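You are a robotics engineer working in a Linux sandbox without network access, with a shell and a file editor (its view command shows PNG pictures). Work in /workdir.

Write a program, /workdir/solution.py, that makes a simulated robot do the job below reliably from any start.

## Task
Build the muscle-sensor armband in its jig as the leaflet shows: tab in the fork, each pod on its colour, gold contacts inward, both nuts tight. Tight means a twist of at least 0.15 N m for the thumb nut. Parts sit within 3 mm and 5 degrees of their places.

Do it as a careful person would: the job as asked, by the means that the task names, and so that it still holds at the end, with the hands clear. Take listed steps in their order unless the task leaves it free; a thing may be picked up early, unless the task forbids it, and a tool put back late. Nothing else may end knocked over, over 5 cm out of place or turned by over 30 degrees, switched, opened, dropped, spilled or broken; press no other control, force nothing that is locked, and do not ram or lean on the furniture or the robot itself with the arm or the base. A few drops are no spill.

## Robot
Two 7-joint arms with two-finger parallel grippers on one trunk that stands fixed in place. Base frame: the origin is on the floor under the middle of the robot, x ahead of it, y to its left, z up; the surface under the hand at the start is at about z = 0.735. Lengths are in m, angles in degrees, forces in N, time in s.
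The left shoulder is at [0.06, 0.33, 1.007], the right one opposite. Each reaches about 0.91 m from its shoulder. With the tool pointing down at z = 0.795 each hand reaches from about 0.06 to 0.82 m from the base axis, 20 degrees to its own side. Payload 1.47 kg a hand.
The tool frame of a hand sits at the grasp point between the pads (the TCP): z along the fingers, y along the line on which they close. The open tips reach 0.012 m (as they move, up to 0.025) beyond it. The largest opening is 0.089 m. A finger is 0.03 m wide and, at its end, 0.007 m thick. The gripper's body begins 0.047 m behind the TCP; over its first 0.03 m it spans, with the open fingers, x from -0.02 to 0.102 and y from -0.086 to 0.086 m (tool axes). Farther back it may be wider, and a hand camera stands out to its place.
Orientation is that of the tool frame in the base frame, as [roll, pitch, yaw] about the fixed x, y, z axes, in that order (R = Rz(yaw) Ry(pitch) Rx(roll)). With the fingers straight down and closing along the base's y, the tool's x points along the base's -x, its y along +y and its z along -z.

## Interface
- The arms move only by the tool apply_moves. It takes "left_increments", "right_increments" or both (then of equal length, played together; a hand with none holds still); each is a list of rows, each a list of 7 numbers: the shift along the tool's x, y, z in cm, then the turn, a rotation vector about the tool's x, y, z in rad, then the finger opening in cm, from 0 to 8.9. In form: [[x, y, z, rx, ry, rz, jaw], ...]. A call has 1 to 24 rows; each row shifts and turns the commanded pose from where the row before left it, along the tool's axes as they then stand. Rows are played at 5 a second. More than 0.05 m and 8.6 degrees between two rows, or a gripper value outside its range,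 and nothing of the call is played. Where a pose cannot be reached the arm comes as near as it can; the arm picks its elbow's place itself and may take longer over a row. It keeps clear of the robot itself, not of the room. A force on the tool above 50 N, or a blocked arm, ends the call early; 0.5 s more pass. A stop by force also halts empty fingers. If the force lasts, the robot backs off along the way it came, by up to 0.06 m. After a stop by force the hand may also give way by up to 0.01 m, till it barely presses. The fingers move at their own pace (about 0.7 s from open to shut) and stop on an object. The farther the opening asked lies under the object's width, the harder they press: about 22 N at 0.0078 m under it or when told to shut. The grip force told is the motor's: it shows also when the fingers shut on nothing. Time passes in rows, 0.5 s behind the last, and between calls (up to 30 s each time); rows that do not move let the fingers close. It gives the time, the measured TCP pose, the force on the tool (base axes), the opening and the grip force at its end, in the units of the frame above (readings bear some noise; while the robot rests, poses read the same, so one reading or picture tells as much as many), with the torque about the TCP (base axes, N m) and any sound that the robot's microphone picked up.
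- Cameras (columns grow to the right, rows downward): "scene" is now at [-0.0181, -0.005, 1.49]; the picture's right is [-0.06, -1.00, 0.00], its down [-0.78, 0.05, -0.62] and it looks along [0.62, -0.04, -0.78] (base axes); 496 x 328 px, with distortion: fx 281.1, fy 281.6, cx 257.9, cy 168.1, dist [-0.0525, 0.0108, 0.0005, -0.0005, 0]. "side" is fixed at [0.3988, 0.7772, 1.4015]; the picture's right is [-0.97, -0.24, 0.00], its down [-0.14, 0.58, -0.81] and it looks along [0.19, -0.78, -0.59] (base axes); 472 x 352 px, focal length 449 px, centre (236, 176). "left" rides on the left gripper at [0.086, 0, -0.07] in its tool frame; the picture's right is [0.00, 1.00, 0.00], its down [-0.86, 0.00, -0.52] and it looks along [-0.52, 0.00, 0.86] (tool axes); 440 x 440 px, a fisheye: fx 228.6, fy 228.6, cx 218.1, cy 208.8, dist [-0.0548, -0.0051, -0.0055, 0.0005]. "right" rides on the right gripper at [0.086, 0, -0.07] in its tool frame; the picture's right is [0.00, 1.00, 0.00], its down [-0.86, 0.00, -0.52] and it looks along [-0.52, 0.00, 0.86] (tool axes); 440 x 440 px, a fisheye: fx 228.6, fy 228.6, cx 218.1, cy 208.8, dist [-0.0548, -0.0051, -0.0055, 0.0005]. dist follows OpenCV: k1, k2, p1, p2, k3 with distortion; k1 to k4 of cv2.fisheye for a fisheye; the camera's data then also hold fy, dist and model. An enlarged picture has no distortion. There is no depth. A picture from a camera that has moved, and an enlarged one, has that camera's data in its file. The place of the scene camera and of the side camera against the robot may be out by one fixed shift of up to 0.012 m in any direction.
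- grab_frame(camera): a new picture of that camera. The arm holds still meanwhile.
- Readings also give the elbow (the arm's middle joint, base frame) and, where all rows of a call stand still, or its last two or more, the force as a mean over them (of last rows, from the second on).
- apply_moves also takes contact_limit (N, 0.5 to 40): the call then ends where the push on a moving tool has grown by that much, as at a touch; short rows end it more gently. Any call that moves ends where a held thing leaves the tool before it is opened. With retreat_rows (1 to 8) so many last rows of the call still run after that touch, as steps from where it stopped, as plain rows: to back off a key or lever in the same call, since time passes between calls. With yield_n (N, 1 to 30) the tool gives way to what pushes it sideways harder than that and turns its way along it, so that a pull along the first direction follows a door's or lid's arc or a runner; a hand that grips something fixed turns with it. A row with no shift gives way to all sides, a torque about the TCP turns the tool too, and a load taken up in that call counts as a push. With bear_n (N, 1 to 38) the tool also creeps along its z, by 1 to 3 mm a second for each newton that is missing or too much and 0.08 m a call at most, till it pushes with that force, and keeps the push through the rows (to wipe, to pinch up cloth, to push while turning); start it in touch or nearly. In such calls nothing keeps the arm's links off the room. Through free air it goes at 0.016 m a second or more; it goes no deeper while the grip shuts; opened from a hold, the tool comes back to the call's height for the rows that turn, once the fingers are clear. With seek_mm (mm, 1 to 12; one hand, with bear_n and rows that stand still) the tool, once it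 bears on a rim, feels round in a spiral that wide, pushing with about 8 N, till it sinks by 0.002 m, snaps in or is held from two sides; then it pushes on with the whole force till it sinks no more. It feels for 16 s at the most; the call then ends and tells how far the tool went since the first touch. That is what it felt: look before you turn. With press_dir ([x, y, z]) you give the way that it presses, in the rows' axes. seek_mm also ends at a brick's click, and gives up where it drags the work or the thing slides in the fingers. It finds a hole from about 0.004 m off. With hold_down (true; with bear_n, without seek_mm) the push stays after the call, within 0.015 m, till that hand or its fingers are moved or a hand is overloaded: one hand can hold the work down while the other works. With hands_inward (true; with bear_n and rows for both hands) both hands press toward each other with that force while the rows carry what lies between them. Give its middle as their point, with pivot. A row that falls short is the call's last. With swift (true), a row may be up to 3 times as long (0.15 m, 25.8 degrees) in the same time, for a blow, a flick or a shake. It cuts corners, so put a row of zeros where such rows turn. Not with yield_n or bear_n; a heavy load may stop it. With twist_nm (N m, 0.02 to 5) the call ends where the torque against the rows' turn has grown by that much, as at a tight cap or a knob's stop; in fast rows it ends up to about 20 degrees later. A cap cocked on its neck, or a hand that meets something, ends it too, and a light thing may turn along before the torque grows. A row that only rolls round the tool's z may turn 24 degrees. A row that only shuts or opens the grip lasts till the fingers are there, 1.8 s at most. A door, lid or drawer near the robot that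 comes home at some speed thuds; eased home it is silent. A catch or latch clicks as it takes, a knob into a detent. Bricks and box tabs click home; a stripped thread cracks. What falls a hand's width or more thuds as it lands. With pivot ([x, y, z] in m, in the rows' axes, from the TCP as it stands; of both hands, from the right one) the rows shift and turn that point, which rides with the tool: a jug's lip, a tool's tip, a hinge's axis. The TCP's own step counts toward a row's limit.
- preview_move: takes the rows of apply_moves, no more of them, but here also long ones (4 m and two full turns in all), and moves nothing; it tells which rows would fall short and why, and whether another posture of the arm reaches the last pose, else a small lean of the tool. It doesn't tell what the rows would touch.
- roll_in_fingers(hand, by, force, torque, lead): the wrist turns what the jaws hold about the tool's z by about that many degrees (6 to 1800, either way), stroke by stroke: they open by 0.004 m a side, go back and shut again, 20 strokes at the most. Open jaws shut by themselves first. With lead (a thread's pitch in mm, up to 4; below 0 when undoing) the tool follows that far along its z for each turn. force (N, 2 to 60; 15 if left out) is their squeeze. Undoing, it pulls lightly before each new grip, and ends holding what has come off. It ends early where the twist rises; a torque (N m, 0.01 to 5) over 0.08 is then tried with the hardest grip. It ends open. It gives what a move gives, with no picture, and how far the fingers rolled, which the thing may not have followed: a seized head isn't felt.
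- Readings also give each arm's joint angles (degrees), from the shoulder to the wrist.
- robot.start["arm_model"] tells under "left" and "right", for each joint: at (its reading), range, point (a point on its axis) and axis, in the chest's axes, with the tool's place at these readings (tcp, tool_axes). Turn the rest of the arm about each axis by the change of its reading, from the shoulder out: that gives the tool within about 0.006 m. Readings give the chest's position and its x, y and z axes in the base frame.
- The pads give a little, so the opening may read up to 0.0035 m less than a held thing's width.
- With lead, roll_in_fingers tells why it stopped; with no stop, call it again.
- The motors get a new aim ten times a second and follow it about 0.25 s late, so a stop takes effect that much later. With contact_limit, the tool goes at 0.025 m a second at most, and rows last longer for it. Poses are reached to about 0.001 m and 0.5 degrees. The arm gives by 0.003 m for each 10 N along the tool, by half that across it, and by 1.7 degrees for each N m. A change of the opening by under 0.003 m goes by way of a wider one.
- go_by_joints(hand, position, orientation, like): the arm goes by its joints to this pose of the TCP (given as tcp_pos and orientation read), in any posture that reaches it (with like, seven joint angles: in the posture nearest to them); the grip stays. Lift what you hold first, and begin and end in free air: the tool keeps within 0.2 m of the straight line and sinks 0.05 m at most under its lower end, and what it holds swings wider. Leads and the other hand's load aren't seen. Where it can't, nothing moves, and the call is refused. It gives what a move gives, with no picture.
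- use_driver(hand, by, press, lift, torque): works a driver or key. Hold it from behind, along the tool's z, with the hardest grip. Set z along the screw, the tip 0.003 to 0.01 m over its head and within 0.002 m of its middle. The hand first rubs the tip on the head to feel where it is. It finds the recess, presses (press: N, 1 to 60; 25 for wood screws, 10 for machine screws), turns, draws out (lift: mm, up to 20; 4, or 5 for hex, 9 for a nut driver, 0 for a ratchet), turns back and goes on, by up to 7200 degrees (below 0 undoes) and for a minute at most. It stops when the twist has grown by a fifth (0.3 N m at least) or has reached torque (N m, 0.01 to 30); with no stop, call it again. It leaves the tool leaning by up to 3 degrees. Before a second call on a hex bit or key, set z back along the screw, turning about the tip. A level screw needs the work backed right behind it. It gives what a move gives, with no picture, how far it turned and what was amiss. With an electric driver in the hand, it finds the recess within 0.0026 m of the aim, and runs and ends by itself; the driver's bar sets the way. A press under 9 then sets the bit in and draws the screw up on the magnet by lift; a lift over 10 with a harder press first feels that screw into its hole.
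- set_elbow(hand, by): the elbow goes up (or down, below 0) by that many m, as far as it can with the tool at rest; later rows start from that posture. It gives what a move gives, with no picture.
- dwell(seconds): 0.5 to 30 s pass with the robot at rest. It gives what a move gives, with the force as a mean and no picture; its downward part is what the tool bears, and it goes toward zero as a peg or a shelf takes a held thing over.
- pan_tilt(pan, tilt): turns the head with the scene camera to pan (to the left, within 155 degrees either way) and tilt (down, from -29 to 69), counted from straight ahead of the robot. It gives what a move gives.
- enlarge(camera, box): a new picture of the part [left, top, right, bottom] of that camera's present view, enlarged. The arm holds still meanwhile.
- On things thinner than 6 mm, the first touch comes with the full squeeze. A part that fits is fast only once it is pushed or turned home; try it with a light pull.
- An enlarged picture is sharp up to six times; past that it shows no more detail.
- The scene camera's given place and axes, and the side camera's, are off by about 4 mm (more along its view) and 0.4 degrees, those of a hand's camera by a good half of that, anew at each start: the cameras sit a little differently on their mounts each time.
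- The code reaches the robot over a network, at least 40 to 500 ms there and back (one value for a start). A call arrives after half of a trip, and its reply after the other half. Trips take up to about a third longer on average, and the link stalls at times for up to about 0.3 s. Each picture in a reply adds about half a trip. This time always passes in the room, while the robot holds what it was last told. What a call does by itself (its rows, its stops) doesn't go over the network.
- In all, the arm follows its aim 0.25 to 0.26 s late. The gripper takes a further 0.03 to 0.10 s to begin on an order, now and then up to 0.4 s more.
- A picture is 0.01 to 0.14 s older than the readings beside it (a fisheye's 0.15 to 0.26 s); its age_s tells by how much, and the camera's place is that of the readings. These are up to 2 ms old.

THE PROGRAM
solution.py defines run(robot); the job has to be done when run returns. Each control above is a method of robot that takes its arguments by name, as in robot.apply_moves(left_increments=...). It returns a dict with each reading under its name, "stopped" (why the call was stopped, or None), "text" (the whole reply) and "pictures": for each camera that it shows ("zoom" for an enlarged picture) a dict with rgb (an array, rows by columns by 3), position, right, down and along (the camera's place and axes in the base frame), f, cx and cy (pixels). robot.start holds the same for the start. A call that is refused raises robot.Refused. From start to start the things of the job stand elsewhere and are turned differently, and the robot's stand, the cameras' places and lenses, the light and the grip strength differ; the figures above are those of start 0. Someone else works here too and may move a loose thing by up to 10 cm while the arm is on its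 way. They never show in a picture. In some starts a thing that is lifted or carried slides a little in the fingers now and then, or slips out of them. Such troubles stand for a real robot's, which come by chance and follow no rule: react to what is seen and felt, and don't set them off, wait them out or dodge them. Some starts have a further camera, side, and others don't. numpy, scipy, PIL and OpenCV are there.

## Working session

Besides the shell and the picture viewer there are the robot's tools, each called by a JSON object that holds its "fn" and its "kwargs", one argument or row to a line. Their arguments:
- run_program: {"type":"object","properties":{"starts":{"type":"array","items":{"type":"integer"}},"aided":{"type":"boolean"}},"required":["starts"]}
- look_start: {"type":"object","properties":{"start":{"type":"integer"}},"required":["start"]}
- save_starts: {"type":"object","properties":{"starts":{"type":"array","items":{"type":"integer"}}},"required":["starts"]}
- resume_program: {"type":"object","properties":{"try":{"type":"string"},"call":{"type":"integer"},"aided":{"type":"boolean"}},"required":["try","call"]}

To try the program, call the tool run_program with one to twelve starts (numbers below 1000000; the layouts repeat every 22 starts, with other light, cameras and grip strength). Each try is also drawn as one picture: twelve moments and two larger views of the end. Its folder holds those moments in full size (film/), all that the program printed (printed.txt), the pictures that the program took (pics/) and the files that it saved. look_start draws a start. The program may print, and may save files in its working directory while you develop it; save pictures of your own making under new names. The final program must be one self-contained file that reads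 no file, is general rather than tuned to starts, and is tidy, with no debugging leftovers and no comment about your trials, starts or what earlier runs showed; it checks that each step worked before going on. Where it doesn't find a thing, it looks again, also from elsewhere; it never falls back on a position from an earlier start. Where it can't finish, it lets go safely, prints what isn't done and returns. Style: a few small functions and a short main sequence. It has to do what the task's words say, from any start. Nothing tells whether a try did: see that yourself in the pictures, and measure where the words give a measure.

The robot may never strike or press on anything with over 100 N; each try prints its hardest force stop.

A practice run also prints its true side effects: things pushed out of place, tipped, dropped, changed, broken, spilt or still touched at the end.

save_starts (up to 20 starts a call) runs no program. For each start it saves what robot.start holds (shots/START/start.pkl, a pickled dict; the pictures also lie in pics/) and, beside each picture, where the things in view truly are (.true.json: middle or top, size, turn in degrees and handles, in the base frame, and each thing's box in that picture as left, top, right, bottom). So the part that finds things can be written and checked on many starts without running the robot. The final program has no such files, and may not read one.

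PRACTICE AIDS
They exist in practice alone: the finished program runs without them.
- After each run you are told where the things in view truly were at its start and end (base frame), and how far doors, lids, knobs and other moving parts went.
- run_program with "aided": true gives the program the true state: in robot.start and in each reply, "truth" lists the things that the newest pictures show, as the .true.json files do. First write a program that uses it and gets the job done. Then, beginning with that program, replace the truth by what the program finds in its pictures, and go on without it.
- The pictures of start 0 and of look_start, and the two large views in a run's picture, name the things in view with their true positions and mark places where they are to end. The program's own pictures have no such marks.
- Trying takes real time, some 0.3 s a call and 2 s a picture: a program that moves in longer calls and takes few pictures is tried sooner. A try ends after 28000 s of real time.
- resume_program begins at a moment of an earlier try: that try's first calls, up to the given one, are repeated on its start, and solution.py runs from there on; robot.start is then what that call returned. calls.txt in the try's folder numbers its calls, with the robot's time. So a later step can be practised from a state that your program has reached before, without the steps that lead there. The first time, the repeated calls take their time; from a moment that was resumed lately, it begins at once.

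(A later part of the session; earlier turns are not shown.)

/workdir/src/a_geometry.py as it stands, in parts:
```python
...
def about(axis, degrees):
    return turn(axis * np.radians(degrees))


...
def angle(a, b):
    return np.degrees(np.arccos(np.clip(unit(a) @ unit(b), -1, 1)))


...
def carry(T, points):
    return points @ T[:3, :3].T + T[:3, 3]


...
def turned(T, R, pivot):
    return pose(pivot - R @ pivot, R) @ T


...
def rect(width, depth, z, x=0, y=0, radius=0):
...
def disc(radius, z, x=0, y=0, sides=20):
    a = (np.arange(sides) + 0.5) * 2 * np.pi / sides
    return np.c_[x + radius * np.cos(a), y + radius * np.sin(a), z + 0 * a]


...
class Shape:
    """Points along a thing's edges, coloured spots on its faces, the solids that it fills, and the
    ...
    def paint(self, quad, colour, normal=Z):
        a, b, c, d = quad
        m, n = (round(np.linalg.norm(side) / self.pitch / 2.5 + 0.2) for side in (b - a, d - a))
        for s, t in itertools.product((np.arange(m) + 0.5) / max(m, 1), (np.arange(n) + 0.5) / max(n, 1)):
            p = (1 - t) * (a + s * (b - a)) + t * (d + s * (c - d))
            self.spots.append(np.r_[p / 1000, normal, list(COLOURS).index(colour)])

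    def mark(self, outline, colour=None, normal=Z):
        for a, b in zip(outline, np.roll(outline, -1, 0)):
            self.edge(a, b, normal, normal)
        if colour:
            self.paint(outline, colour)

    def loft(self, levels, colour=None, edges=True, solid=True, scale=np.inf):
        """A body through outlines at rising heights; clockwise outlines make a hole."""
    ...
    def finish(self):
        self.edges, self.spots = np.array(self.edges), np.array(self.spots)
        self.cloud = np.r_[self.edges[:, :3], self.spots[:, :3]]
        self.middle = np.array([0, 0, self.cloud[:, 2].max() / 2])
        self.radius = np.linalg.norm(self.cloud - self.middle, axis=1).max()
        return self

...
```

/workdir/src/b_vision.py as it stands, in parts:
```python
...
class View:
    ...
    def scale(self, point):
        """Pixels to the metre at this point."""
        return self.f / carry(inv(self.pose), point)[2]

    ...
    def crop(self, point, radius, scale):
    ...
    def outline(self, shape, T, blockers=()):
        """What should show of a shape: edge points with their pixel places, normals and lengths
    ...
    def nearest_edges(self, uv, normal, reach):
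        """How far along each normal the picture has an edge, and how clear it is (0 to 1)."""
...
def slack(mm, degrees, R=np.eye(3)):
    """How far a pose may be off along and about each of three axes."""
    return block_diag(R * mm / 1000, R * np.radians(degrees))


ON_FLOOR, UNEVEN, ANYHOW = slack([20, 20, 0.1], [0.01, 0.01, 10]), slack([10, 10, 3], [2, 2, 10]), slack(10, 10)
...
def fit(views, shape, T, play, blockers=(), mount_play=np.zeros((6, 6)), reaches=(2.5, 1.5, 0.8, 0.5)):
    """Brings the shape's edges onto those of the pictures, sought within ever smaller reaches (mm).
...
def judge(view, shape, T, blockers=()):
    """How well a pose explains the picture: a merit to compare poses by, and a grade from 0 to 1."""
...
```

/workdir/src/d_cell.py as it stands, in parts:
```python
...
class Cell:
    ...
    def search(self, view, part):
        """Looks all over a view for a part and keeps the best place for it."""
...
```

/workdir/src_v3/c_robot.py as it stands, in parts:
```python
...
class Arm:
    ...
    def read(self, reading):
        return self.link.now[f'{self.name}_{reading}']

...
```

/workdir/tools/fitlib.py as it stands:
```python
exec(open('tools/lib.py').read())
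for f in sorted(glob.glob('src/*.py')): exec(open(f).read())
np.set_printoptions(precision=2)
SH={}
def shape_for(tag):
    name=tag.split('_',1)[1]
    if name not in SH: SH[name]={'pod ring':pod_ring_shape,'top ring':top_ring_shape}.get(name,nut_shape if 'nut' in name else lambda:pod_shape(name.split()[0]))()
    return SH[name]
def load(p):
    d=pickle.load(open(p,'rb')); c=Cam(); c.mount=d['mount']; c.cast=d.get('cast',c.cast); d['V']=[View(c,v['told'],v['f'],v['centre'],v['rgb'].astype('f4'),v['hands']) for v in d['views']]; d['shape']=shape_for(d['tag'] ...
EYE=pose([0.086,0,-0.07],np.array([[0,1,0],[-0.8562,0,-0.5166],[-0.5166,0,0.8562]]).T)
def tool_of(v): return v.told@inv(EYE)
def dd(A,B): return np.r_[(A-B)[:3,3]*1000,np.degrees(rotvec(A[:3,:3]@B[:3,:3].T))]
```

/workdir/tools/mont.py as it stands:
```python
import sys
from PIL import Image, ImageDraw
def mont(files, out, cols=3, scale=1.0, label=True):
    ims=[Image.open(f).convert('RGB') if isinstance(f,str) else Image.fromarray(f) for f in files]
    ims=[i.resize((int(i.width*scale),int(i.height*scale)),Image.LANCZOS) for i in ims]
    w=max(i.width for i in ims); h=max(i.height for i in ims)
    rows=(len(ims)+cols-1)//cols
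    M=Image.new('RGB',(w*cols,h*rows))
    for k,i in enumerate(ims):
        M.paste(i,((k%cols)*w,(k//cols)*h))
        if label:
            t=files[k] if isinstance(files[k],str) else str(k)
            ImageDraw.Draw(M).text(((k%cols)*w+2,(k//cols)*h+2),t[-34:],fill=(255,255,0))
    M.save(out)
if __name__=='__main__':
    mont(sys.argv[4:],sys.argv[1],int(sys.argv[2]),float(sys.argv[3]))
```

```bash
cd /workdir && awk '($1+0>=335 && $1+0<=356)' runs/017_start5/log.txt | cut -c1-300; ls runs/017_*/*nut*.pkl | wc -l; ls runs/017_*/*held*nut*.pkl; grep -h "measure.*nut" runs/017_*/log.txt | cut -c1-220; cat tools/lib.py
```

```text
 335.4   inspect black pod True o023 g0.76 m149 (679.1 43.6 750.8|yaw -77.0 tilt 89.5) d[-0.2  0.1  0.2] r[ 0.1 -0.   0. ] truth-mid [ 0.6 -0.6  0.5] tilt 90 yaw 103.0 real 21
 335.4   plan black pod ('left', '(-0.0 -21.8 36.0|yaw -90.0 tilt 90.0)', 0.026, '(714.3 51.9 772.3|yaw -167.0 tilt 0.7)') real 2.6
 342.6      jump 150 left (714.7 52.6 847.3|yaw -167.0 tilt 0.7) d[-0.  -0.1  0.4] r[-0.2 -0.  -0.1] elbow [0.3245, 0.2239, 1.0965] True
 344.0      move 151 left 1 {'step': 0.01} (714.2 52.6 822.9|yaw -167.1 tilt 0.9) d[-0.4  0.2  0.6] r[-0.2 -0.  -0.1] F [1.2, 0.4, 0.5] gap 37.0 0.1 ey 0.22 q3 3 q7 -144 
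 347.3      move 152 left 1 {'step': 0.004, 'contact_limit': 5} (714.8 51.1 770.6|yaw -167.1 tilt 0.9) d[ 0.5 -0.8 -1.7] r[-0.2 -0.  -0.1] F [0.2, -0.9, 0.6] gap 37.0 0.0 ey 0.22 q3 3 q7 -144 
 348.6      move 153 left 1 {} (715.0 51.0 771.0|yaw -167.1 tilt 0.9) d[ 0.7 -0.9 -1.3] r[-0.2 -0.  -0.1] F [-0.3, 0.0, 0.2] gap 0.0 22.2 ey 0.22 q3 3 q7 -144 
 348.6 TROUBLE the black pod is not in the fingers
 348.6 CLEAR the black pod is not in the fingers
 349.7      move 154 left 1 {} (715.0 51.0 771.0|yaw -167.1 tilt 0.9) d[ 0.7 -0.9 -1.3] r[-0.2 -0.  -0.1] F [-0.5, 0.0, 0.0] gap 4.2 0.2 ey 0.22 q3 3 q7 -144 
 351.6      move 155 left 2 {'step': 0.015} (714.5 52.0 847.7|yaw -167.1 tilt 0.8) d[-0.2 -0.6  0.5] r[-0.2 -0.1 -0.1] F [-0.1, -0.9, 0.4] gap 4.2 0.1 ey 0.22 q3 4 q7 -144 
 354.4      jump 156 left (492.4 251.3 933.6|yaw -83.5 tilt 0.3) d[-0.4  0.3  0. ] r[-0.1  0.  -0.1] elbow [0.0925, 0.3211, 1.3021] True
0
1315.7   measure first nut o067 g0.59 m31 (655.1 -56.0 820.1|yaw 29.6 tilt 2.0) in tool d[-1.1  0.6  2.3] r[ 0.1 -1.9  0.1] truth-mid [0.6 0.9 1.9] tilt 0 yaw -75.0
1588.2   measure second nut o073 g0.60 m33 (656.9 51.2 822.3|yaw 89.7 tilt 0.2) in tool d[ 0.3  0.6 -0.2] r[ 0.1 -0.4  0. ] truth-mid [0.1 0.9 0.7] tilt 1 yaw 31.0
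1627.7   measure second nut o074 g0.59 m32 (656.5 52.4 821.7|yaw 89.6 tilt 0.4) in tool d[0.3 0.4 0.3] r[ 0.1 -0.4  0. ] truth-mid [0.5 0.6 0.3] tilt 1 yaw 31.0
1666.5   measure second nut o075 g0.58 m31 (656.2 52.1 822.4|yaw 89.5 tilt 0.6) in tool d[ 0.   0.5 -0.2] r[ 0.1 -0.1  0.1] truth-mid [0.7 0.9 0.6] tilt 1 yaw 32.0
1245.6   measure first nut o072 g0.52 m24 (496.3 101.2 821.0|yaw -134.7 tilt 3.1) in tool d[-1.9  1.   1. ] r[-0.3 -3.3 -0. ] truth-mid [2.4 0.9 1.1] tilt 0 yaw 116.0
1313.9   measure first nut o076 g0.48 m23 (653.2 146.6 821.2|yaw -89.9 tilt 0.8) in tool d[-1.3  0.1  0.9] r[-0.2 -0.9  0.2] truth-mid [0.8 0.3 0.8] tilt 1 yaw 133.0
1578.4   measure second nut o082 g0.55 m31 (655.1 251.8 820.0|yaw -29.8 tilt 0.8) in tool d[-0.1  0.2  2.1] r[ 0. -1. -0.] truth-mid [0.8 0.2 1. ] tilt 0 yaw 157.0
1396.0   measure first nut o072 g0.59 m31 (654.3 49.9 819.9|yaw -179.7 tilt 2.6) in tool d[-1.8 -1.2  2.2] r[-0.2 -2.7  0. ] truth-mid [ 1.4 -0.9  1.1] tilt 0 yaw -70.0
1628.4   measure second nut o076 g0.54 m26 (496.9 52.2 819.3|yaw 135.3 tilt 2.2) in tool d[-2.2 -1.1  2.9] r[-0.1 -2.  -0. ] truth-mid [ 0.9 -2.   1.7] tilt 0 yaw 70.0
1699.0   measure second nut o080 g0.53 m26 (652.6 154.5 820.1|yaw 149.7 tilt 6.0) in tool d[-3.8 -0.6  2.5] r[ 0.1 -6.2  0.6] truth-mid [ 1.6 -0.5  1.9] tilt 0 yaw 71.0
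1704.9   measure second nut o081 g0.40 m13 (497.8 110.3 822.8|yaw 134.9 tilt 1.2) in tool d[-0.5 -0.5  1. ] r[-0.1 -0.9  0.1] truth-mid [ 2.  -1.3  3.2] tilt 5 yaw 55.0
1777.2   measure second nut o085 g0.57 m29 (655.9 154.7 821.6|yaw -119.4 tilt 0.8) in tool d[-0.3 -0.9  0.3] r[ 0.1 -1.  -0.1] truth-mid [ 0.  -0.7  0.4] tilt 0 yaw 57.0
1396.2   measure first nut o082 g0.50 m24 (498.7 50.5 824.8|yaw 0.2 tilt 2.0) in tool d[-0.4 -0.1  1.3] r[-0.  -1.8 -0. ] truth-mid [ 0.  -0.5  0.2] tilt 0 yaw 141.0
1456.8   measure first nut o086 g0.56 m29 (656.4 45.8 821.1|yaw 150.0 tilt 1.0) in tool d[-0.4  0.5  0.9] r[ 0.4 -1.2 -0. ] truth-mid [-0.5  0.3 -0.1] tilt 1 yaw 155.0
1681.5   measure second nut o090 g0.78 m56 (655.7 148.8 821.2|yaw -150.1 tilt 0.8) in tool d[-0.5  1.   0.5] r[ 0.2 -0.9 -0. ] truth-mid [-0.8  1.1  0.8] tilt 0 yaw 140.0
1286.6   measure first nut o075 g0.54 m29 (652.3 49.1 819.2|yaw 30.4 tilt 2.6) in tool d[-2.9 -0.5  2.7] r[ 0.1 -2.6  0. ] truth-mid [ 5.4 -0.1  3.8] tilt 5 yaw 68.0
1505.1   measure second nut o079 g0.55 m26 (652.8 154.8 821.2|yaw 150.2 tilt 5.2) in tool d[-1.7 -0.7  0.7] r[-0.1 -5.2 -0. ] truth-mid [ 2.6 -0.8  1.8] tilt 1 yaw 140.0
1510.6   measure second nut o080 g0.41 m13 (501.3 29.4 825.8|yaw 135.0 tilt 5.1) in tool d[ 3.4 -0.2 -2.2] r[-0.3  5.4  0. ] truth-mid [ 0.3 -0.6  0.2] tilt 6 yaw 124.0
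1516.1   measure second nut o081 g0.54 m25 (651.4 155.3 819.9|yaw 150.1 tilt 4.2) in tool d[-2.8 -0.8  2.1] r[-0.2 -4.1 -0. ] truth-mid [ 3.1 -0.3  2.1] tilt 1 yaw 140.0
1520.9   measure second nut o082 g0.42 m14 (500.1 29.2 825.6|yaw 134.7 tilt 4.0) in tool d[ 2.8 -0.2 -2.2] r[-0.   4.2  0.1] truth-mid [ 0.3 -0.3  0.4] tilt 5 yaw 124.0
1525.6   measure second nut o083 g0.55 m27 (653.4 155.2 821.9|yaw 149.8 tilt 0.6) in tool d[-0.9 -0.9  0.6] r[-0.1 -0.6  0.2] truth-mid [ 1.5 -0.2  0.1] tilt 1 yaw 140.0
1581.8   measure second nut o086 g0.81 m62 (654.2 155.1 822.7|yaw -120.0 tilt 1.2) in tool d[ 0.2 -0.5 -0.6] r[ 0.4 -1.3  0.1] truth-mid [ 0.7 -0.1  0.3] tilt 1 yaw 155.0
1382.1   measure first nut o082 g0.78 m52 (655.0 44.8 821.1|yaw 0.6 tilt 1.0) in tool d[-0.2  1.1  1.5] r[ 0.1 -0.9  0. ] truth-mid [-0.1  1.2 -0.1] tilt 1 yaw -29.0
1594.4   measure second nut o086 g0.56 m27 (654.3 149.9 819.8|yaw -149.9 tilt 1.7) in tool d[-0.6  1.1  2.5] r[-0.  -1.7  0. ] truth-mid [1.5 1.1 1.2] tilt 1 yaw 65.0
1506.8   measure first nut o081 g0.56 m29 (654.8 -54.1 820.7|yaw -150.2 tilt 1.5) in tool d[-0.9  0.3  1.2] r[ 0.1 -1.4  0. ] truth-mid [0.1 0.2 0.3] tilt 0 yaw -177.0
1730.9   measure second nut o085 g0.78 m60 (656.6 52.6 822.6|yaw 59.6 tilt 0.4) in tool d[-0.2  0.4 -0.4] r[ 0.1 -0.4 -0. ] truth-mid [-0.6  0.5 -0.6] tilt 1 yaw -161.0
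1359.3   measure first nut o073 g0.51 m26 (497.4 49.5 827.4|yaw -0.1 tilt 1.2) in tool d[-0.5  0.8 -1.2] r[ 0.2 -0.9  0.1] truth-mid [0.4 0.6 0.6] tilt 1 yaw -86.0
1429.5   measure first nut o077 g0.63 m37 (655.1 45.0 820.1|yaw -0.4 tilt 1.6) in tool d[-0.5  0.7  1.5] r[ 0.1 -1.4  0. ] truth-mid [0.7 1.  0.9] tilt 1 yaw -87.0
1675.2   measure second nut o081 g0.50 m23 (496.1 50.3 820.4|yaw 45.1 tilt 4.2) in tool d[-1.6  0.5  1.7] r[ 0.1 -3.9  0.1] truth-mid [ 1.4 -0.2  1.6] tilt 1 yaw -2.0
1746.2   measure second nut o085 g0.51 m23 (656.4 150.9 821.7|yaw -30.6 tilt 0.9) in tool d[-0.7  1.   0.2] r[ 0.2 -0.6  0.1] truth-mid [-1.5  1.1 -0.7] tilt 1 yaw -16.0
1784.1   measure second nut o086 g0.50 m22 (657.3 150.3 822.4|yaw -30.5 tilt 0.1) in tool d[ 0.4  0.8 -0.4] r[ 0.3 -0.  -0. ] truth-mid [-1.3  0.7 -0.4] tilt 1 yaw -16.0
import pickle,sys,json,glob,os,time,numpy as np,cv2
sys.path.insert(0,'/workdir/tools')
from mont import mont
np.set_printoptions(suppress=True,precision=3,linewidth=190)
class Cam:
    def __init__(s): s.mount=np.eye(4); s.cast=(-0.25,-0.13)
def draw(v,items,scale=2,box=None):
    im=cv2.resize((255*(np.clip(v.rgb,0,255)/255.)**0.8).astype('u1'),None,fx=scale,fy=scale,interpolation=cv2.INTER_CUBIC)
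    for it in items:
        uv=v.outline(it[0],it[1],it[2] if len(it)>2 else ())[0][1]
        for u in np.round((uv+0.5)*scale-0.5).astype(int): im[u[1]:u[1]+1+(scale>1.4),u[0]:u[0]+1+(scale>1.4)]=(255,0,255)
    return im
def truth(s):
    T=json.load(open(f'/workdir/shots/{s}/pics/000_scene.true.json'))['things']
    return Tls: cannot access 'runs/017_*/*nut*.pkl': No such file or directory
ls: cannot access 'runs/017_*/*held*nut*.pkl': No such file or directory
```

```bash
cd /workdir && grep -h "inspect.*nut" runs/017_*/log.txt | cut -c1-220; python3 - <<'E'
import json,glob
for f in sorted(glob.glob('shots/0/pics/*scene*.true.json'))[:1]:
    for t in json.load(open(f)) if isinstance(json.load(open(f)),list) else json.load(open(f)).get('things',[]):
        if 'nut' in t.get('name',''): print(t)
E
```

```text
1293.6   inspect first nut True o066 g0.81 m59 (668.1 -151.9 734.4|yaw 16.3 tilt 0.6) d[-1.  -0.5 -0.5] r[-0.6 -0.1  1. ] truth-mid [-0.1  0.9  0.6] tilt 0 yaw -87.0 real 12
1503.8   inspect first nut True o068 g0.90 m70 (655.1 -53.1 798.7|yaw -120.7 tilt 0.7) d[-0.5  0.2 -0.2] r[   0.8    0.3 -150.4] truth-mid [-0.   0.1  0.3] tilt 0 yaw -112.0 real 12
1527.9   inspect second nut True o070 g0.82 m59 (516.8 -354.8 734.9|yaw -147.9 tilt 0.4) d[-0.2 -0.6  0. ] r[-0.3 -0.3  1.4] truth-mid [0.2 0.8 0.1] tilt 0 yaw 28.0 real 11
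1566.8   inspect second nut True o072 g0.79 m57 (552.2 -399.7 734.9|yaw 89.6 tilt 1.0) d[-0.2 -0.7  0. ] r[-1.  -0.1 -0.5] truth-mid [-0.2  0.5  0.1] tilt 0 yaw 30.0 real 11
1845.3   inspect second nut True o076 g0.85 m64 (655.4 52.8 799.1|yaw -61.1 tilt 0.6) d[-0.7  0.1 -0.1] r[   0.7   -0.2 -150.9] truth-mid [-0.3  0.2 -0.1] tilt 0 yaw -8.0 real 16
1223.3   inspect first nut True o071 g0.75 m53 (664.4 -186.4 735.4|yaw -118.2 tilt 0.7) d[-1.2 -0.2  0.4] r[ -0.6   0.5 107.8] truth-mid [ 0.6  1.3 -0.4] tilt 0 yaw 132.0 real 12
1266.9   inspect first nut True o073 g0.85 m63 (498.6 101.5 735.7|yaw 73.6 tilt 0.6) d[ 0.6 -0.5  0.7] r[   0.8   -0.3 -151.4] truth-mid [ 0.5  0.5 -0.7] tilt 0 yaw 116.0 real 14
1292.1   inspect first nut True o075 g0.86 m64 (498.1 102.1 735.0|yaw -106.7 tilt 0.2) d[-0.5  0.6 -0.7] r[ -0.7   0.4 179.7] truth-mid [ 0.9 -0.1 -0. ] tilt 0 yaw 116.0 real 10
1488.0   inspect first nut True o077 g0.83 m65 (654.2 147.1 798.6|yaw 103.7 tilt 0.9) d[-0.9 -0.1 -1.1] r[   1.2   -1.1 -166.5] truth-mid [ 0.9 -0.1  0.4] tilt 0 yaw 95.0 real 14
1513.7   inspect second nut True o079 g0.82 m62 (473.1 -82.1 734.2|yaw 150.5 tilt 0.2) d[-1.8  0.6 -0.8] r[   0.2   -0.2 -134.3] truth-mid [0.9 0.1 0.8] tilt 0 yaw 157.0 real 10
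1557.7   inspect second nut True o081 g0.85 m64 (485.2 -142.3 735.3|yaw -29.6 tilt 0.5) d[-1.4  0.8  0.3] r[   0.4   -0.5 -134.7] truth-mid [ 0.8  0.3 -0.3] tilt 0 yaw 157.0 real 12
1761.6   inspect second nut True o083 g0.89 m70 (654.1 253.5 798.9|yaw 59.7 tilt 0.3) d[-0.6  0.4 -0.4] r[ 0.3 -0.1 89.4] truth-mid [-0.1  0.5  0.1] tilt 0 yaw 120.0 real 18
1374.6   inspect first nut True o071 g0.89 m67 (604.9 -60.4 735.0|yaw -164.8 tilt 0.4) d[-1.6 -0.1 -0. ] r[-0.3 -0.3  1.2] truth-mid [ 0.1 -0.6  0. ] tilt 0 yaw -54.0 real 11
1577.2   inspect first nut True o073 g0.92 m72 (654.5 48.4 799.2|yaw -164.2 tilt 0.3) d[-1.7  0.  -0.3] r[ 0.   0.3 15.6] truth-mid [ 0.5 -1.4 -0.2] tilt 0 yaw -117.0 real 13
1604.0   inspect second nut True o075 g0.81 m57 (770.2 -247.0 735.3|yaw 137.5 tilt 0.4) d[-2.  -0.3  0.3] r[ 0.1 -0.3  2.9] truth-mid [-0.1 -0.9 -0.3] tilt 0 yaw 73.0 real 12
1650.4   inspect second nut True o077 g0.85 m63 (499.4 50.2 734.7|yaw 90.9 tilt 0.1) d[ 1.4  0.2 -0.3] r[  0.    0.1 -44.1] truth-mid [-0.4 -1.2  0.3] tilt 0 yaw 69.0 real 11
1678.0   inspect second nut True o079 g0.83 m62 (500.1 49.5 735.1|yaw 149.1 tilt 0.6) d[ 0.8 -0.7  0.4] r[-0.2 -0.6 58.2] truth-mid [-1.1 -0.5 -0.1] tilt 0 yaw 69.0 real 14
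1727.0   inspect second nut True o082 g0.86 m63 (500.3 110.3 735.2|yaw -105.4 tilt 0.3) d[2.3 0.3 0.3] r[ -0.    0.3 119.6] truth-mid [-0.3 -0.3 -0.2] tilt 0 yaw 57.0 real 13
1753.6   inspect second nut True o084 g0.83 m61 (500.5 110.4 735.3|yaw -119.4 tilt 0.3) d[0.2 0.1 0. ] r[  0.2  -0.5 -14.1] truth-mid [-0.4 -0.5 -0.3] tilt 0 yaw 57.0 real 14
1959.3   inspect second nut True o086 g0.89 m69 (655.0 154.0 798.7|yaw -57.9 tilt 0.3) d[-0.8 -0.3 -1.1] r[-0.4 -0.1 61.9] truth-mid [-0.  -0.   0.3] tilt 0 yaw 25.0 real 14
1377.3   inspect first nut True o081 g0.91 m63 (813.2 -260.4 735.2|yaw 0.1 tilt 0.4) d[-1.7  0.1  0.2] r[ 0.3  0.2 -0.7] truth-mid [-0.2 -0.5 -0.2] tilt 0 yaw 151.0 real 10
1415.6   inspect first nut True o083 g0.91 m66 (498.1 50.4 735.3|yaw 136.1 tilt 0.1) d[0.1 0.4 0.3] r[  0.   -0.1 136.1] truth-mid [-0.1 -0.4 -0.3] tilt 0 yaw 141.0 real 9
1436.5   inspect first nut True o085 g0.82 m60 (498.3 49.7 734.9|yaw 135.9 tilt 0.3) d[ 0.2 -0.7 -0.4] r[-0.3 -0.2 -0.2] truth-mid [-0.2  0.3  0.1] tilt 0 yaw 141.0 real 10
1631.9   inspect first nut True o087 g0.91 m72 (655.4 46.6 799.7|yaw -91.1 tilt 0.6) d[-0.9  0.   0.4] r[  0.3  -0.6 118.9] truth-mid [-0.5  0.5 -0.7] tilt 0 yaw 117.0 real 14
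1659.4   inspect second nut True o089 g0.86 m64 (475.1 -123.5 735.2|yaw -150.9 tilt 0.4) d[-0.7  0.1  0.2] r[  0.4  -0.1 -14.7] truth-mid [-1.   0.5 -0.2] tilt 0 yaw 140.0 real 11
1858.1   inspect second nut True o091 g0.93 m73 (655.3 153.4 799.1|yaw -178.6 tilt 0.2) d[-1.1  0.8 -0.4] r[ -0.2  -0.1 -28.6] truth-mid [-1.2  0.6 -0.1] tilt 0 yaw 102.0 real 13
1250.1   inspect first nut True o074 g0.63 m42 g0.65 m42 g0.65 m42 g0.65 m42 (664.7 -148.3 734.5|yaw 41.7 tilt 5.7) d[-2.4 -1.8 -0.5] r[-3.7  4.4 12.3] truth-mid [ 1.8 -0.2  0.6] tilt 0 yaw 77.0 real 34
1461.6   inspect first nut True o076 g0.76 m57 (653.9 46.9 798.1|yaw -89.1 tilt 0.9) d[-0.8 -1.6 -1.4] r[   0.6    0.8 -119.3] truth-mid [1.1 0.2 0.9] tilt 0 yaw -94.0 real 12
1486.4   inspect second nut True o078 g0.81 m59 (504.5 89.0 734.6|yaw 134.9 tilt 0.5) d[-0.7 -0.9 -0.4] r[  0.4   0.5 148.5] truth-mid [ 0.5 -1.   0.4] tilt 0 yaw 123.0 real 10
1563.2   inspect second nut True o085 g0.80 m60 (497.4 32.2 734.9|yaw -134.4 tilt 0.9) d[-0.5 -1.1 -0. ] r[   0.8   -0.9 -150.1] truth-mid [ 0.6 -0.2  0.1] tilt 0 yaw 140.0 real 11
1751.2   inspect second nut True o087 g0.86 m67 (653.7 154.6 799.4|yaw -89.2 tilt 1.4) d[-0.7  0.1 -0.3] r[-0.2  1.4 30.7] truth-mid [ 1.1 -0.6 -0.4] tilt 0 yaw 124.0 real 14
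1362.7   inspect first nut True o081 g0.82 m60 (571.7 -237.2 735.7|yaw 14.7 tilt 0.4) d[-0.6 -0.2  0.5] r[ -0.4   0.3 134.8] truth-mid [-0.6  1.1 -0.7] tilt 0 yaw -15.0 real 12
1549.8   inspect first nut True o083 g0.89 m69 (655.0 46.2 799.2|yaw -90.5 tilt 1.2) d[-0.1  0.   0.5] r[  0.5  -1.3 -90.8] truth-mid [ 0.1  0.8 -0.2] tilt 0 yaw -70.0 real 11
1574.2   inspect second nut True o085 g0.84 m63 (429.2 -231.9 735.3|yaw -149.8 tilt 0.3) d[-1.3  0.2  0.1] r[ 0.3 -0.1  1.7] truth-mid [ 0.8  1.  -0.3] tilt 0 yaw 65.0 real 9
1788.2   inspect second nut True o087 g0.88 m67 (654.8 152.4 798.9|yaw 104.7 tilt 0.3) d[0.2 0.3 0.2] r[  -0.1   -0.4 -105.6] truth-mid [0.2 0.6 0.1] tilt 0 yaw 28.0 real 14
1487.0   inspect first nut True o080 g0.80 m57 (615.4 -300.9 735.3|yaw -149.6 tilt 0.0) d[-0.6  0.   0.5] r[   0.    -0.  -104.8] truth-mid [-0.4 -0.1 -0.3] tilt 0 yaw -176.0 real 10
1677.6   inspect first nut True o082 g0.86 m67 (655.6 -53.0 799.5|yaw -150.1 tilt 0.3) d[ 0.  -0.1 -0.5] r[-0.2 -0.   0.2] truth-mid [-0.6  0.  -0.5] tilt 0 yaw 144.0 real 16
1706.7   inspect second nut True o084 g0.83 m62 (665.2 -153.8 735.7|yaw 58.6 tilt 0.1) d[-0.3  0.3  0.8] r[ -0.1   0.  133.6] truth-mid [-1.2 -0.2 -0.7] tilt 0 yaw -162.0 real 12
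1913.1   inspect second nut True o086 g0.88 m70 (656.2 52.9 799.7|yaw -59.6 tilt 0.6) d[ 0.1 -0.2 -0.2] r[   0.2   -0.7 -119.2] truth-mid [-1.2  0.1 -0.7] tilt 0 yaw 151.0 real 14
1338.7   inspect first nut True o072 g0.88 m62 (823.8 -275.3 735.1|yaw -2.3 tilt 0.4) d[-1.5 -0.5  0. ] r[ 0.4 -0.1 -1.6] truth-mid [ 0.2  0.3 -0.1] tilt 0 yaw -88.0 real 13
1382.0   inspect first nut True o074 g0.87 m63 (496.9 50.0 735.4|yaw 1.5 tilt 0.2) d[-1.1  0.   0.4] r[ 0.1 -0.2  1.5] truth-mid [ 0.1  1.  -0.4] tilt 0 yaw -85.0 real 11
1408.3   inspect first nut True o076 g0.85 m63 (496.9 50.1 735.1|yaw 2.0 tilt 0.3) d[-0.1  0.1 -0.3] r[ 0.2 -0.   0.5] truth-mid [ 0.2  0.9 -0.1] tilt 0 yaw -85.0 real 12
1620.6   inspect first nut True o078 g0.91 m70 (655.0 47.1 799.1|yaw -63.6 tilt 0.1) d[-0.7  1.3 -0.2] r[ -0.1  -0.1 -63.2] truth-mid [ 0.   0.9 -0.1] tilt 0 yaw -128.0 real 15
1651.3   inspect second nut True o080 g0.83 m60 (726.6 -288.1 735.3|yaw 58.9 tilt 0.5) d[-1.4 -0.5  0.3] r[-0.5 -0.2 -1. ] truth-mid [-0.6  1.1 -0.3] tilt 0 yaw 13.0 real 13
1697.5   inspect second nut True o082 g0.85 m62 (497.8 49.9 734.8|yaw 44.1 tilt 0.3) d[-0.2 -0.1 -0.2] r[ 0.  -0.3 -0.9] truth-mid [0.2 0.1 0.2] tilt 0 yaw -2.0 real 11
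1723.6   inspect second nut True o084 g0.87 m66 (499.1 49.6 735.4|yaw -16.6 tilt 0.5) d[ 1.3 -0.3  0.6] r[  0.4  -0.2 -60.7] truth-mid [-1.1  0.4 -0.4] tilt 0 yaw -2.0 real 12
1968.4   inspect second nut True o087 g0.91 m70 (656.1 152.1 799.6|yaw 119.9 tilt 0.3) d[-0.3  0.2  0.6] r[ -0.    0.4 150.3] truth-mid [-1.1  0.9 -0.6] tilt 0 yaw -52.0 real 14
{'name': 'thumb nut', 'centre': [0.668, -0.151, 0.742], 'size': [0.022, 0.021, 0.014], 'yaw': -87.0, 'tilt': 0, 'foot_top_z': [0.735, 0.749], 'box': [285, 144, 291, 150]}
{'name': 'thumb nut', 'centre': [0.517, -0.354, 0.742], 'size': [0.022, 0.021, 0.014], 'yaw': 28.0, 'tilt': 0, 'foot_top_z': [0.735, 0.749], 'box': [351, 174, 358, 181]}
```

```bash
cd /workdir && cat > tools/t33.py <<'E'
# zoomed held-nut views with model overlay
exec(open('tools/fitlib.py').read())
import re
def entries(kind):
    for f in sorted(glob.glob('runs/017_*/log.txt')):
        for l in open(f):
            m=re.search(kind+r' (\w+ nut) (True |False )?(o\d+) .*truth-mid \[(.*?)\] tilt (\d+)',l)
            if m: yield os.path.dirname(f)+'/'+m[3]+'.pkl',np.array([float(x) for x in m[4].split()])/1000,int(m[5])
if __name__=='__main__':
    ims=[]
    for p in sys.argv[1:]:
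        d=load(p)
        for v in d['V'][:1]:
            c=v.crop(carry(d['T'],d['shape'].middle),0.016,1e9); im=np.clip(c.rgb,0,255); im=(255*(im/np.percentile(im,99)).clip(0,1)**0.8).astype('u1')
            k=700/im.shape[0]; im=cv2.resize(im,(700,700),interpolation=cv2.INTER_CUBIC); ims.append(im.copy())
            for u in np.round((c.outline(d['shape'],d['T'])[0][1]+0.5)*k-0.5).astype(int): im[u[1]-1:u[1]+2,u[0]-1:u[0]+2]=(255,0,255)
            ims.append(im)
    cv2.imwrite('v/a.jpg',np.vstack([np.hstack(ims[k:k+2]) for k in range(0,len(ims),2)])[...,::-1])
E
OMP_NUM_THREADS=1 python3 tools/t33.py runs/017_start3/o080.pkl runs/017_start6/o082.pkl
```

```text
(no output)
```

View /workdir/v/a.jpg

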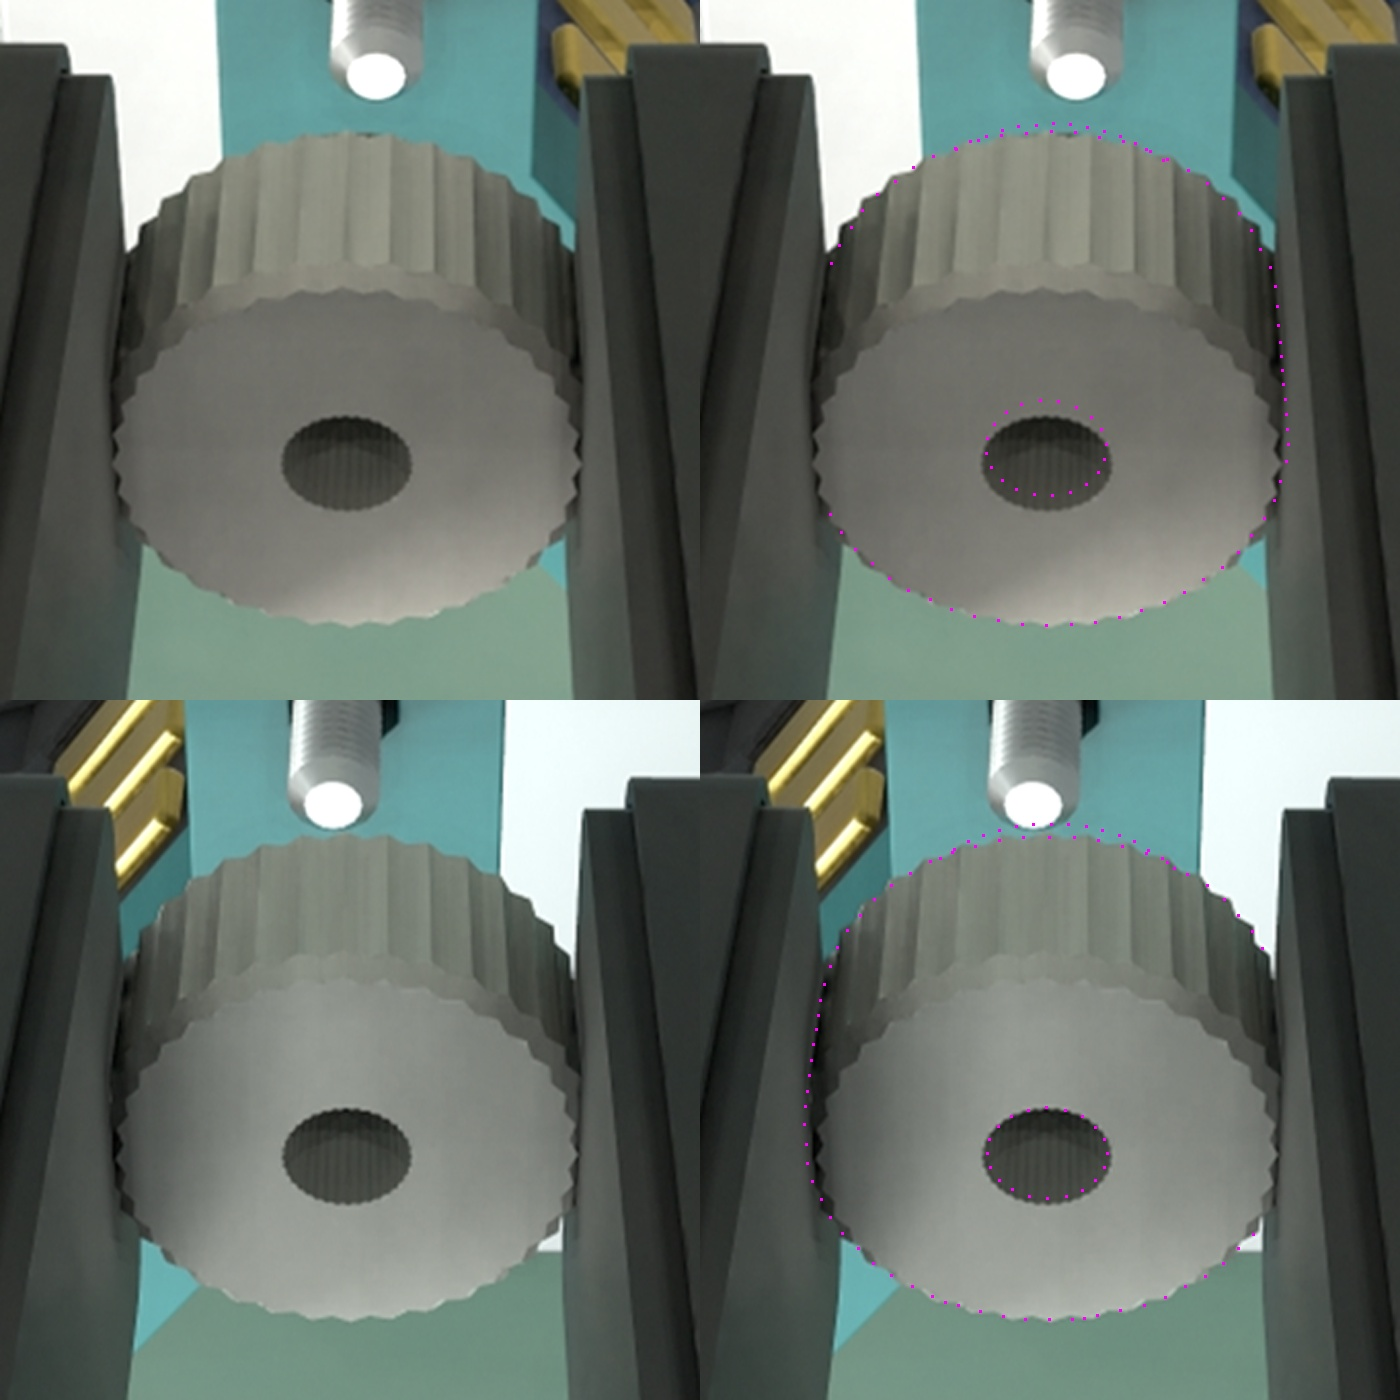

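```bash
cd /workdir && cat > tools/t34.py <<'E'
# refit nut shape
exec(open('tools/fitlib.py').read())
import re
def entries(kind):
    for f in sorted(glob.glob('runs/017_*/log.txt')):
        for l in open(f):
            m=re.search(kind+r' (\w+ nut) (True |False )?(o\d+) .*truth-mid \[(.*?)\] tilt (\d+)',l)
            if m: yield os.path.dirname(f)+'/'+m[3]+'.pkl',np.array([float(x) for x in m[4].split()])/1000,int(m[5])
def nut(R=10.75,rt=10.0,hc=1.0,zk=5,rc=7,rh=2.9,H=14,scale=2500,sides=20):
    s = Shape('white', 1)
    s.loft([disc(rc, 0), disc(rc, zk)])
    s.loft([disc(R, zk,sides=sides), disc(R, H-hc,sides=sides), disc(rt, H,sides=sides)], 'white')
    s.mark(disc(rh, H))
    s.mark(disc(rh, 0), normal=-Z)
    for a in range(0, 360, 60):
        s.paint(rect(4, 4, H, x=7) @ about(Z, a).T, 'white')
        s.paint(rect(4, 4, 0, x=5) @ about(Z, a).T, 'white', -Z)
    s.flips = [turned(np.eye(4), about(Y, 180), 0.007 * Z)]
    return s.finish()
def data(kind):
    out=[]
    for p,e,t in entries(kind):
        d=load(p); mid=carry(d['T'],d['shape'].middle)
        d['V']=[v.crop(mid,0.02,1e9) for v in d['V']]; del d['views']
        d['true']=mid+e; d['tilt']=t; d['p']=p; out.append(d)
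    return out
if __name__=='__main__':
    D=data('measure'); I=data('inspect'); print(len(D),len(I),[int(d['V'][0].scale(d['true'])) for d in D[:3]+I[:3]])
    # radial profile: for given height z, find radius of edge on the visible far/near parts in the true pose
    ims=[]
    for d in I[:6]:
        for v in d['V'][:1]:
            c=v.crop(carry(d['T'],d['shape'].middle),0.016,1e9); im=np.clip(c.rgb,0,255); im=(255*(im/np.percentile(im,99)).clip(0,1)**0.8).astype('u1')
            k=480/im.shape[0]; im=cv2.resize(im,(480,480),interpolation=cv2.INTER_CUBIC); ims.append(im.copy())
            for u in np.round((c.outline(d['shape'],d['T'])[0][1]+0.5)*k-0.5).astype(int): im[u[1]-1:u[1]+1,u[0]-1:u[0]+1]=(255,0,255)
            ims.append(im)
    cv2.imwrite('v/a.jpg',np.vstack([np.hstack(ims[k:k+4]) for k in range(0,len(ims),4)])[...,::-1])
E
OMP_NUM_THREADS=1 python3 tools/t34.py
```

```text
31 47 [10343, 10429, 10369, 6482, 6718, 6460]
```

View /workdir/v/a.jpg

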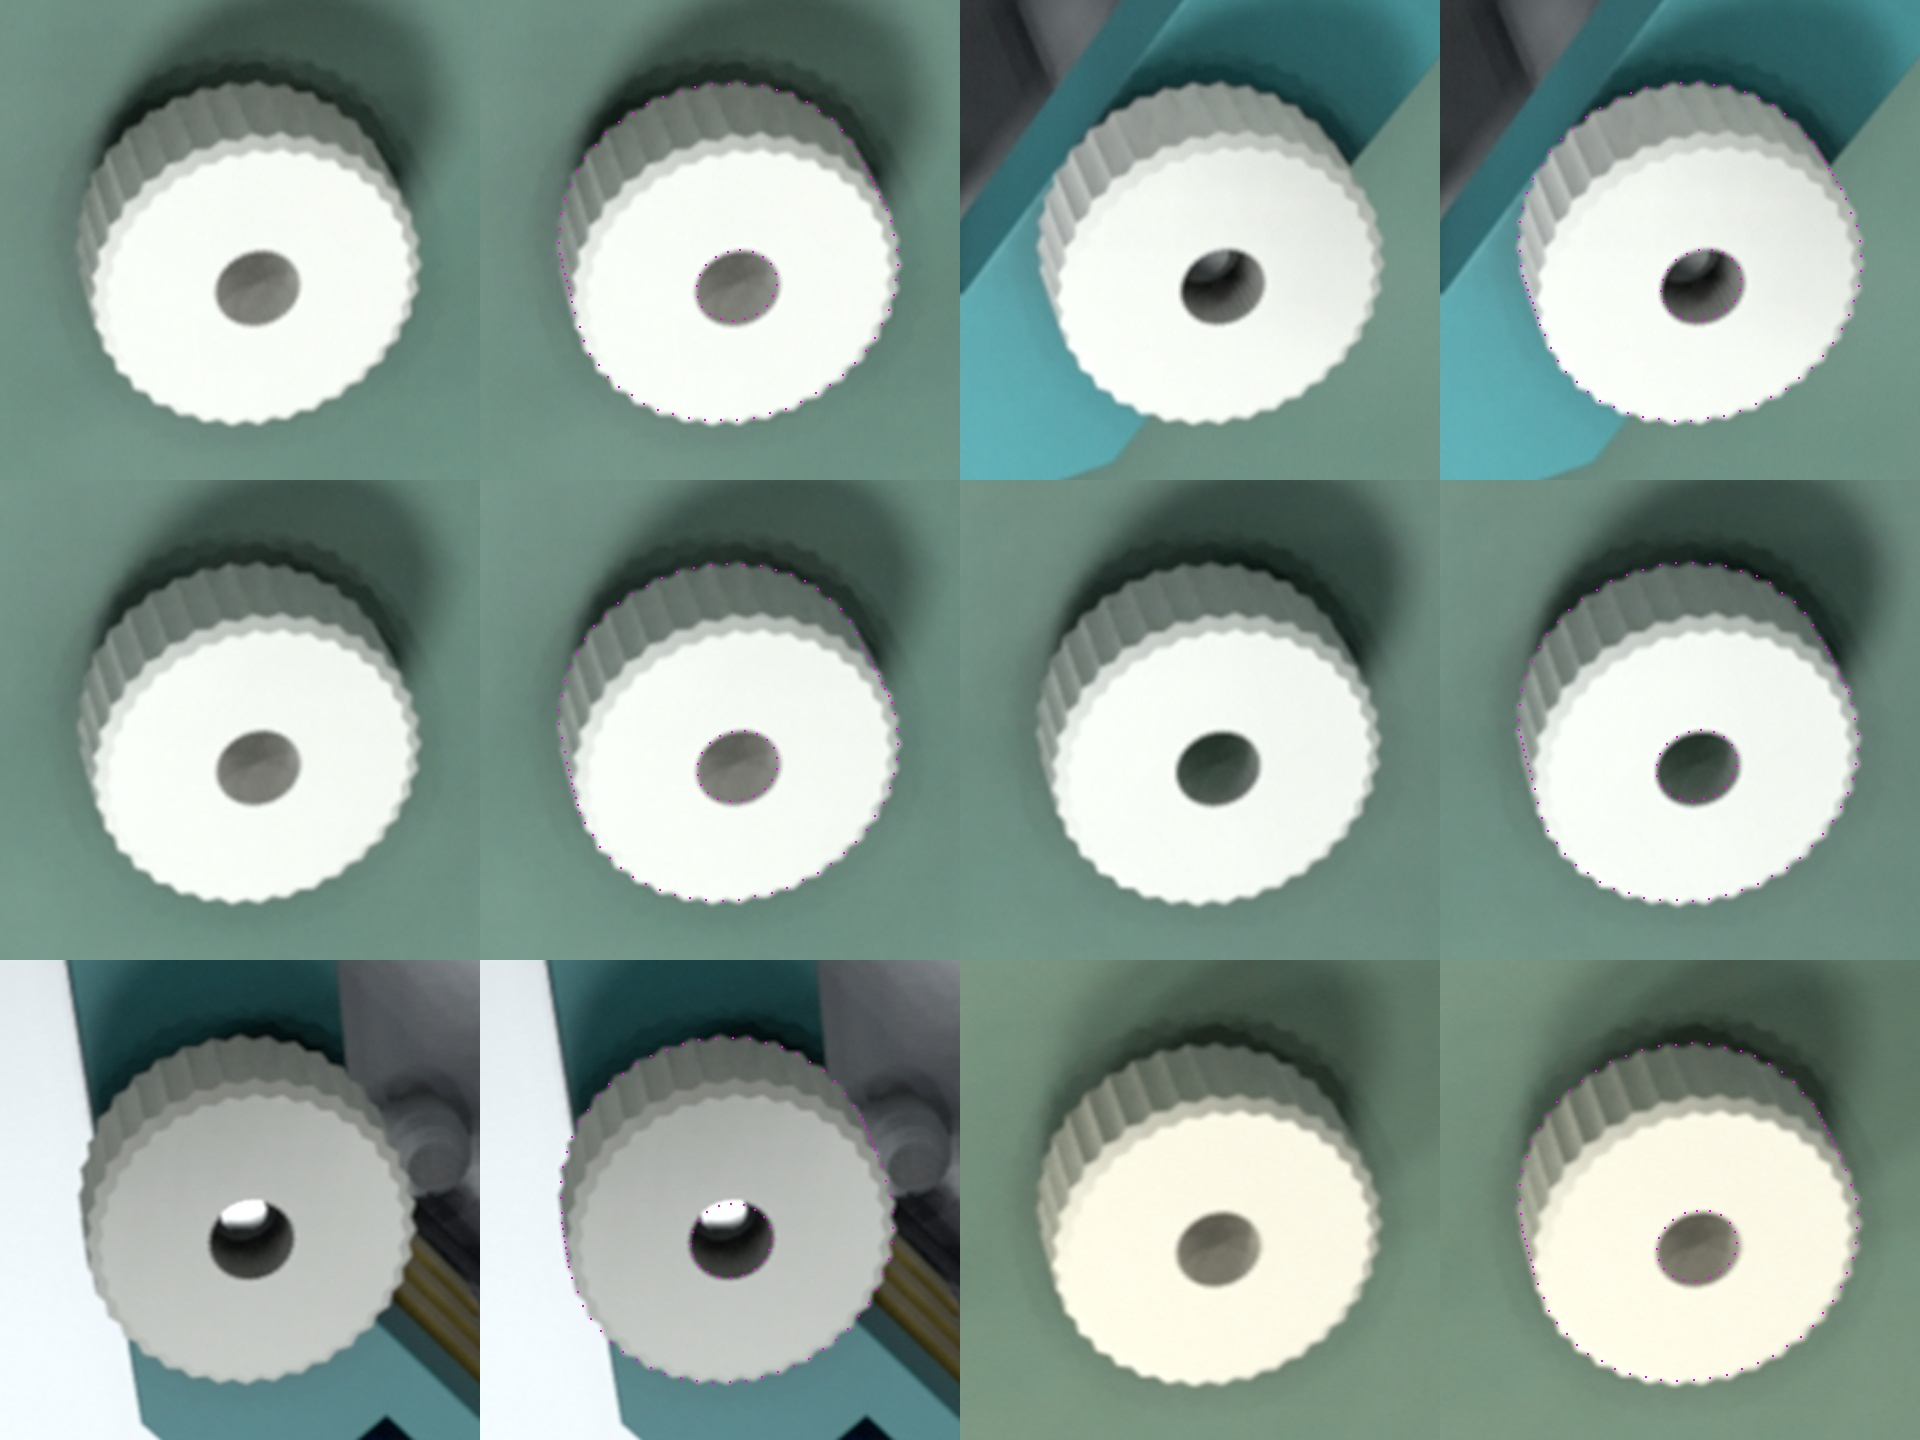

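```bash
cd /workdir && cat > tools/t35.py <<'E'
__name__='x'; exec(open('tools/t34.py').read())
def nut(R=10.75,rt=10.0,hc=1.0,zk=5,rc=7,rh=2.85,H=14):
    s = Shape('white', 1)
    s.loft([disc(rc, 0), disc(rc, zk)])
    s.loft([disc(R, zk), disc(R, H-hc), disc(rt, H)], 'white')
    s.mark(disc(rt, H))
    s.mark(disc(rh, H))
    s.mark(disc(rh, 0), normal=-Z)
    for a in range(0, 360, 60):
        s.paint(rect(4, 4, H, x=7) @ about(Z, a).T, 'white')
        s.paint(rect(4, 4, 0, x=5) @ about(Z, a).T, 'white', -Z)
    return s.finish()
D=data('measure'); I=data('inspect')
def resid(v,shape,T,b):
    _,uv,n,l=v.outline(shape,T,b)[0]; k=v.scale(T[:3,3])/1000
    off,clear=v.nearest_edges(uv,n,max(2,round(0.6*k)))
    return np.average(clear*np.exp(-(off/k/0.25)**2),weights=l)
def score(P,detail=False):
    s=nut(**P); out=[];err=[]
    for d in D:
        tool=tool_of(d['V'][0]); T=fit(d['V'],s,d['T'],slack([4,1.5,4],[.5,3,.5],tool[:3,:3]),d['blockers']); T=fit(d['V'],s,T,slack([4,1.5,4],[.5,3,.5],tool[:3,:3]),d['blockers'],reaches=(0.8,0.5))
        out.append(resid(d['V'][0],s,T,d['blockers'])); err.append([*(carry(T,s.middle)-d['true'])@tool[:3,:3]*1000,min(angle(T[:3,2],Z),90)-d['tilt'],judge(d['V'][0],s,T,d['blockers'])[1]])
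    a=np.mean(out); out=[]; e2=[]
    for d in I[::2]:
        T=fit(d['V'],s,d['T'],UNEVEN,d['blockers'],reaches=(1.5,0.8,0.5))
        out+= [resid(v,s,T,d['blockers']) for v in d['V']]; e2.append([*(carry(T,s.middle)-d['true'])*1000,angle(T[:3,2],Z),np.mean([judge(v,s,T,d['blockers'])[1] for v in d['V']])])
    if detail: print('held',np.mean(err,0),np.std(err,0),'\ninsp',np.mean(e2,0),np.std(e2,0))
    return a,np.mean(out)
P=dict(R=10.85,rt=10.1,hc=0.9,zk=5,rc=7,rh=2.85)
t=time.time(); best=sum(score(P,True)); print(best,time.time()-t,flush=True)
for step in (0.2,0.1,0.1):
    for k in P:
        for sgn in (1,-1):
            while True:
                Q=dict(P); Q[k]+=sgn*step*(2.5 if k in('rc','zk') else 1); r=score(Q)
                if sum(r)>best+1e-4: P,best=Q,sum(r); print(P,r,flush=True)
                else: break
score(P,True)
E
OMP_NUM_THREADS=1 timeout 570 python3 tools/t35.py
```

```text
held [ 0.58  0.23 -0.76 -0.04  0.63] [0.72 0.69 0.41 0.4  0.11] 
insp [ 0.03 -0.11  0.45  0.61  0.77] [0.71 0.6  0.37 1.01 0.04]
1.4792194783278312 12.997886180877686
{'R': 11.049999999999999, 'rt': 10.1, 'hc': 0.9, 'zk': 5, 'rc': 7, 'rh': 2.85} (np.float64(0.7959182569140207), np.float64(0.7022881386623805))
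{'R': 11.049999999999999, 'rt': 10.1, 'hc': 1.1, 'zk': 5, 'rc': 7, 'rh': 2.85} (np.float64(0.8008143686572664), np.float64(0.7205184642687558))
{'R': 11.049999999999999, 'rt': 10.1, 'hc': 1.1, 'zk': 5, 'rc': 6.5, 'rh': 2.85} (np.float64(0.8076933421812846), np.float64(0.7205184642687558))
{'R': 10.95, 'rt': 10.1, 'hc': 1.1, 'zk': 5, 'rc': 6.5, 'rh': 2.85} (np.float64(0.8117217855980874), np.float64(0.7200126046672297))
{'R': 10.95, 'rt': 10.1, 'hc': 1.0, 'zk': 5, 'rc': 6.5, 'rh': 2.85} (np.float64(0.8105237159707689), np.float64(0.7244211721321534))
{'R': 10.95, 'rt': 10.1, 'hc': 0.9, 'zk': 5, 'rc': 6.5, 'rh': 2.85} (np.float64(0.8122618927573382), np.float64(0.72704173364146))
{'R': 10.95, 'rt': 10.1, 'hc': 0.9, 'zk': 4.75, 'rc': 6.5, 'rh': 2.85} (np.float64(0.8255377082137726), np.float64(0.7340716924234328))
{'R': 10.95, 'rt': 10.2, 'hc': 0.9, 'zk': 4.75, 'rc': 6.5, 'rh': 2.85} (np.float64(0.8258152392995087), np.float64(0.74014813958699))
{'R': 10.95, 'rt': 10.2, 'hc': 0.9, 'zk': 4.75, 'rc': 6.75, 'rh': 2.85} (np.float64(0.8264583879630453), np.float64(0.74014813958699))
held [-0.59  0.22  0.37 -0.08  0.65] [0.77 0.7  0.43 0.43 0.11] 
insp [-0.06 -0.12  0.3   0.58  0.8 ] [0.72 0.61 0.38 1.04 0.05]
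```

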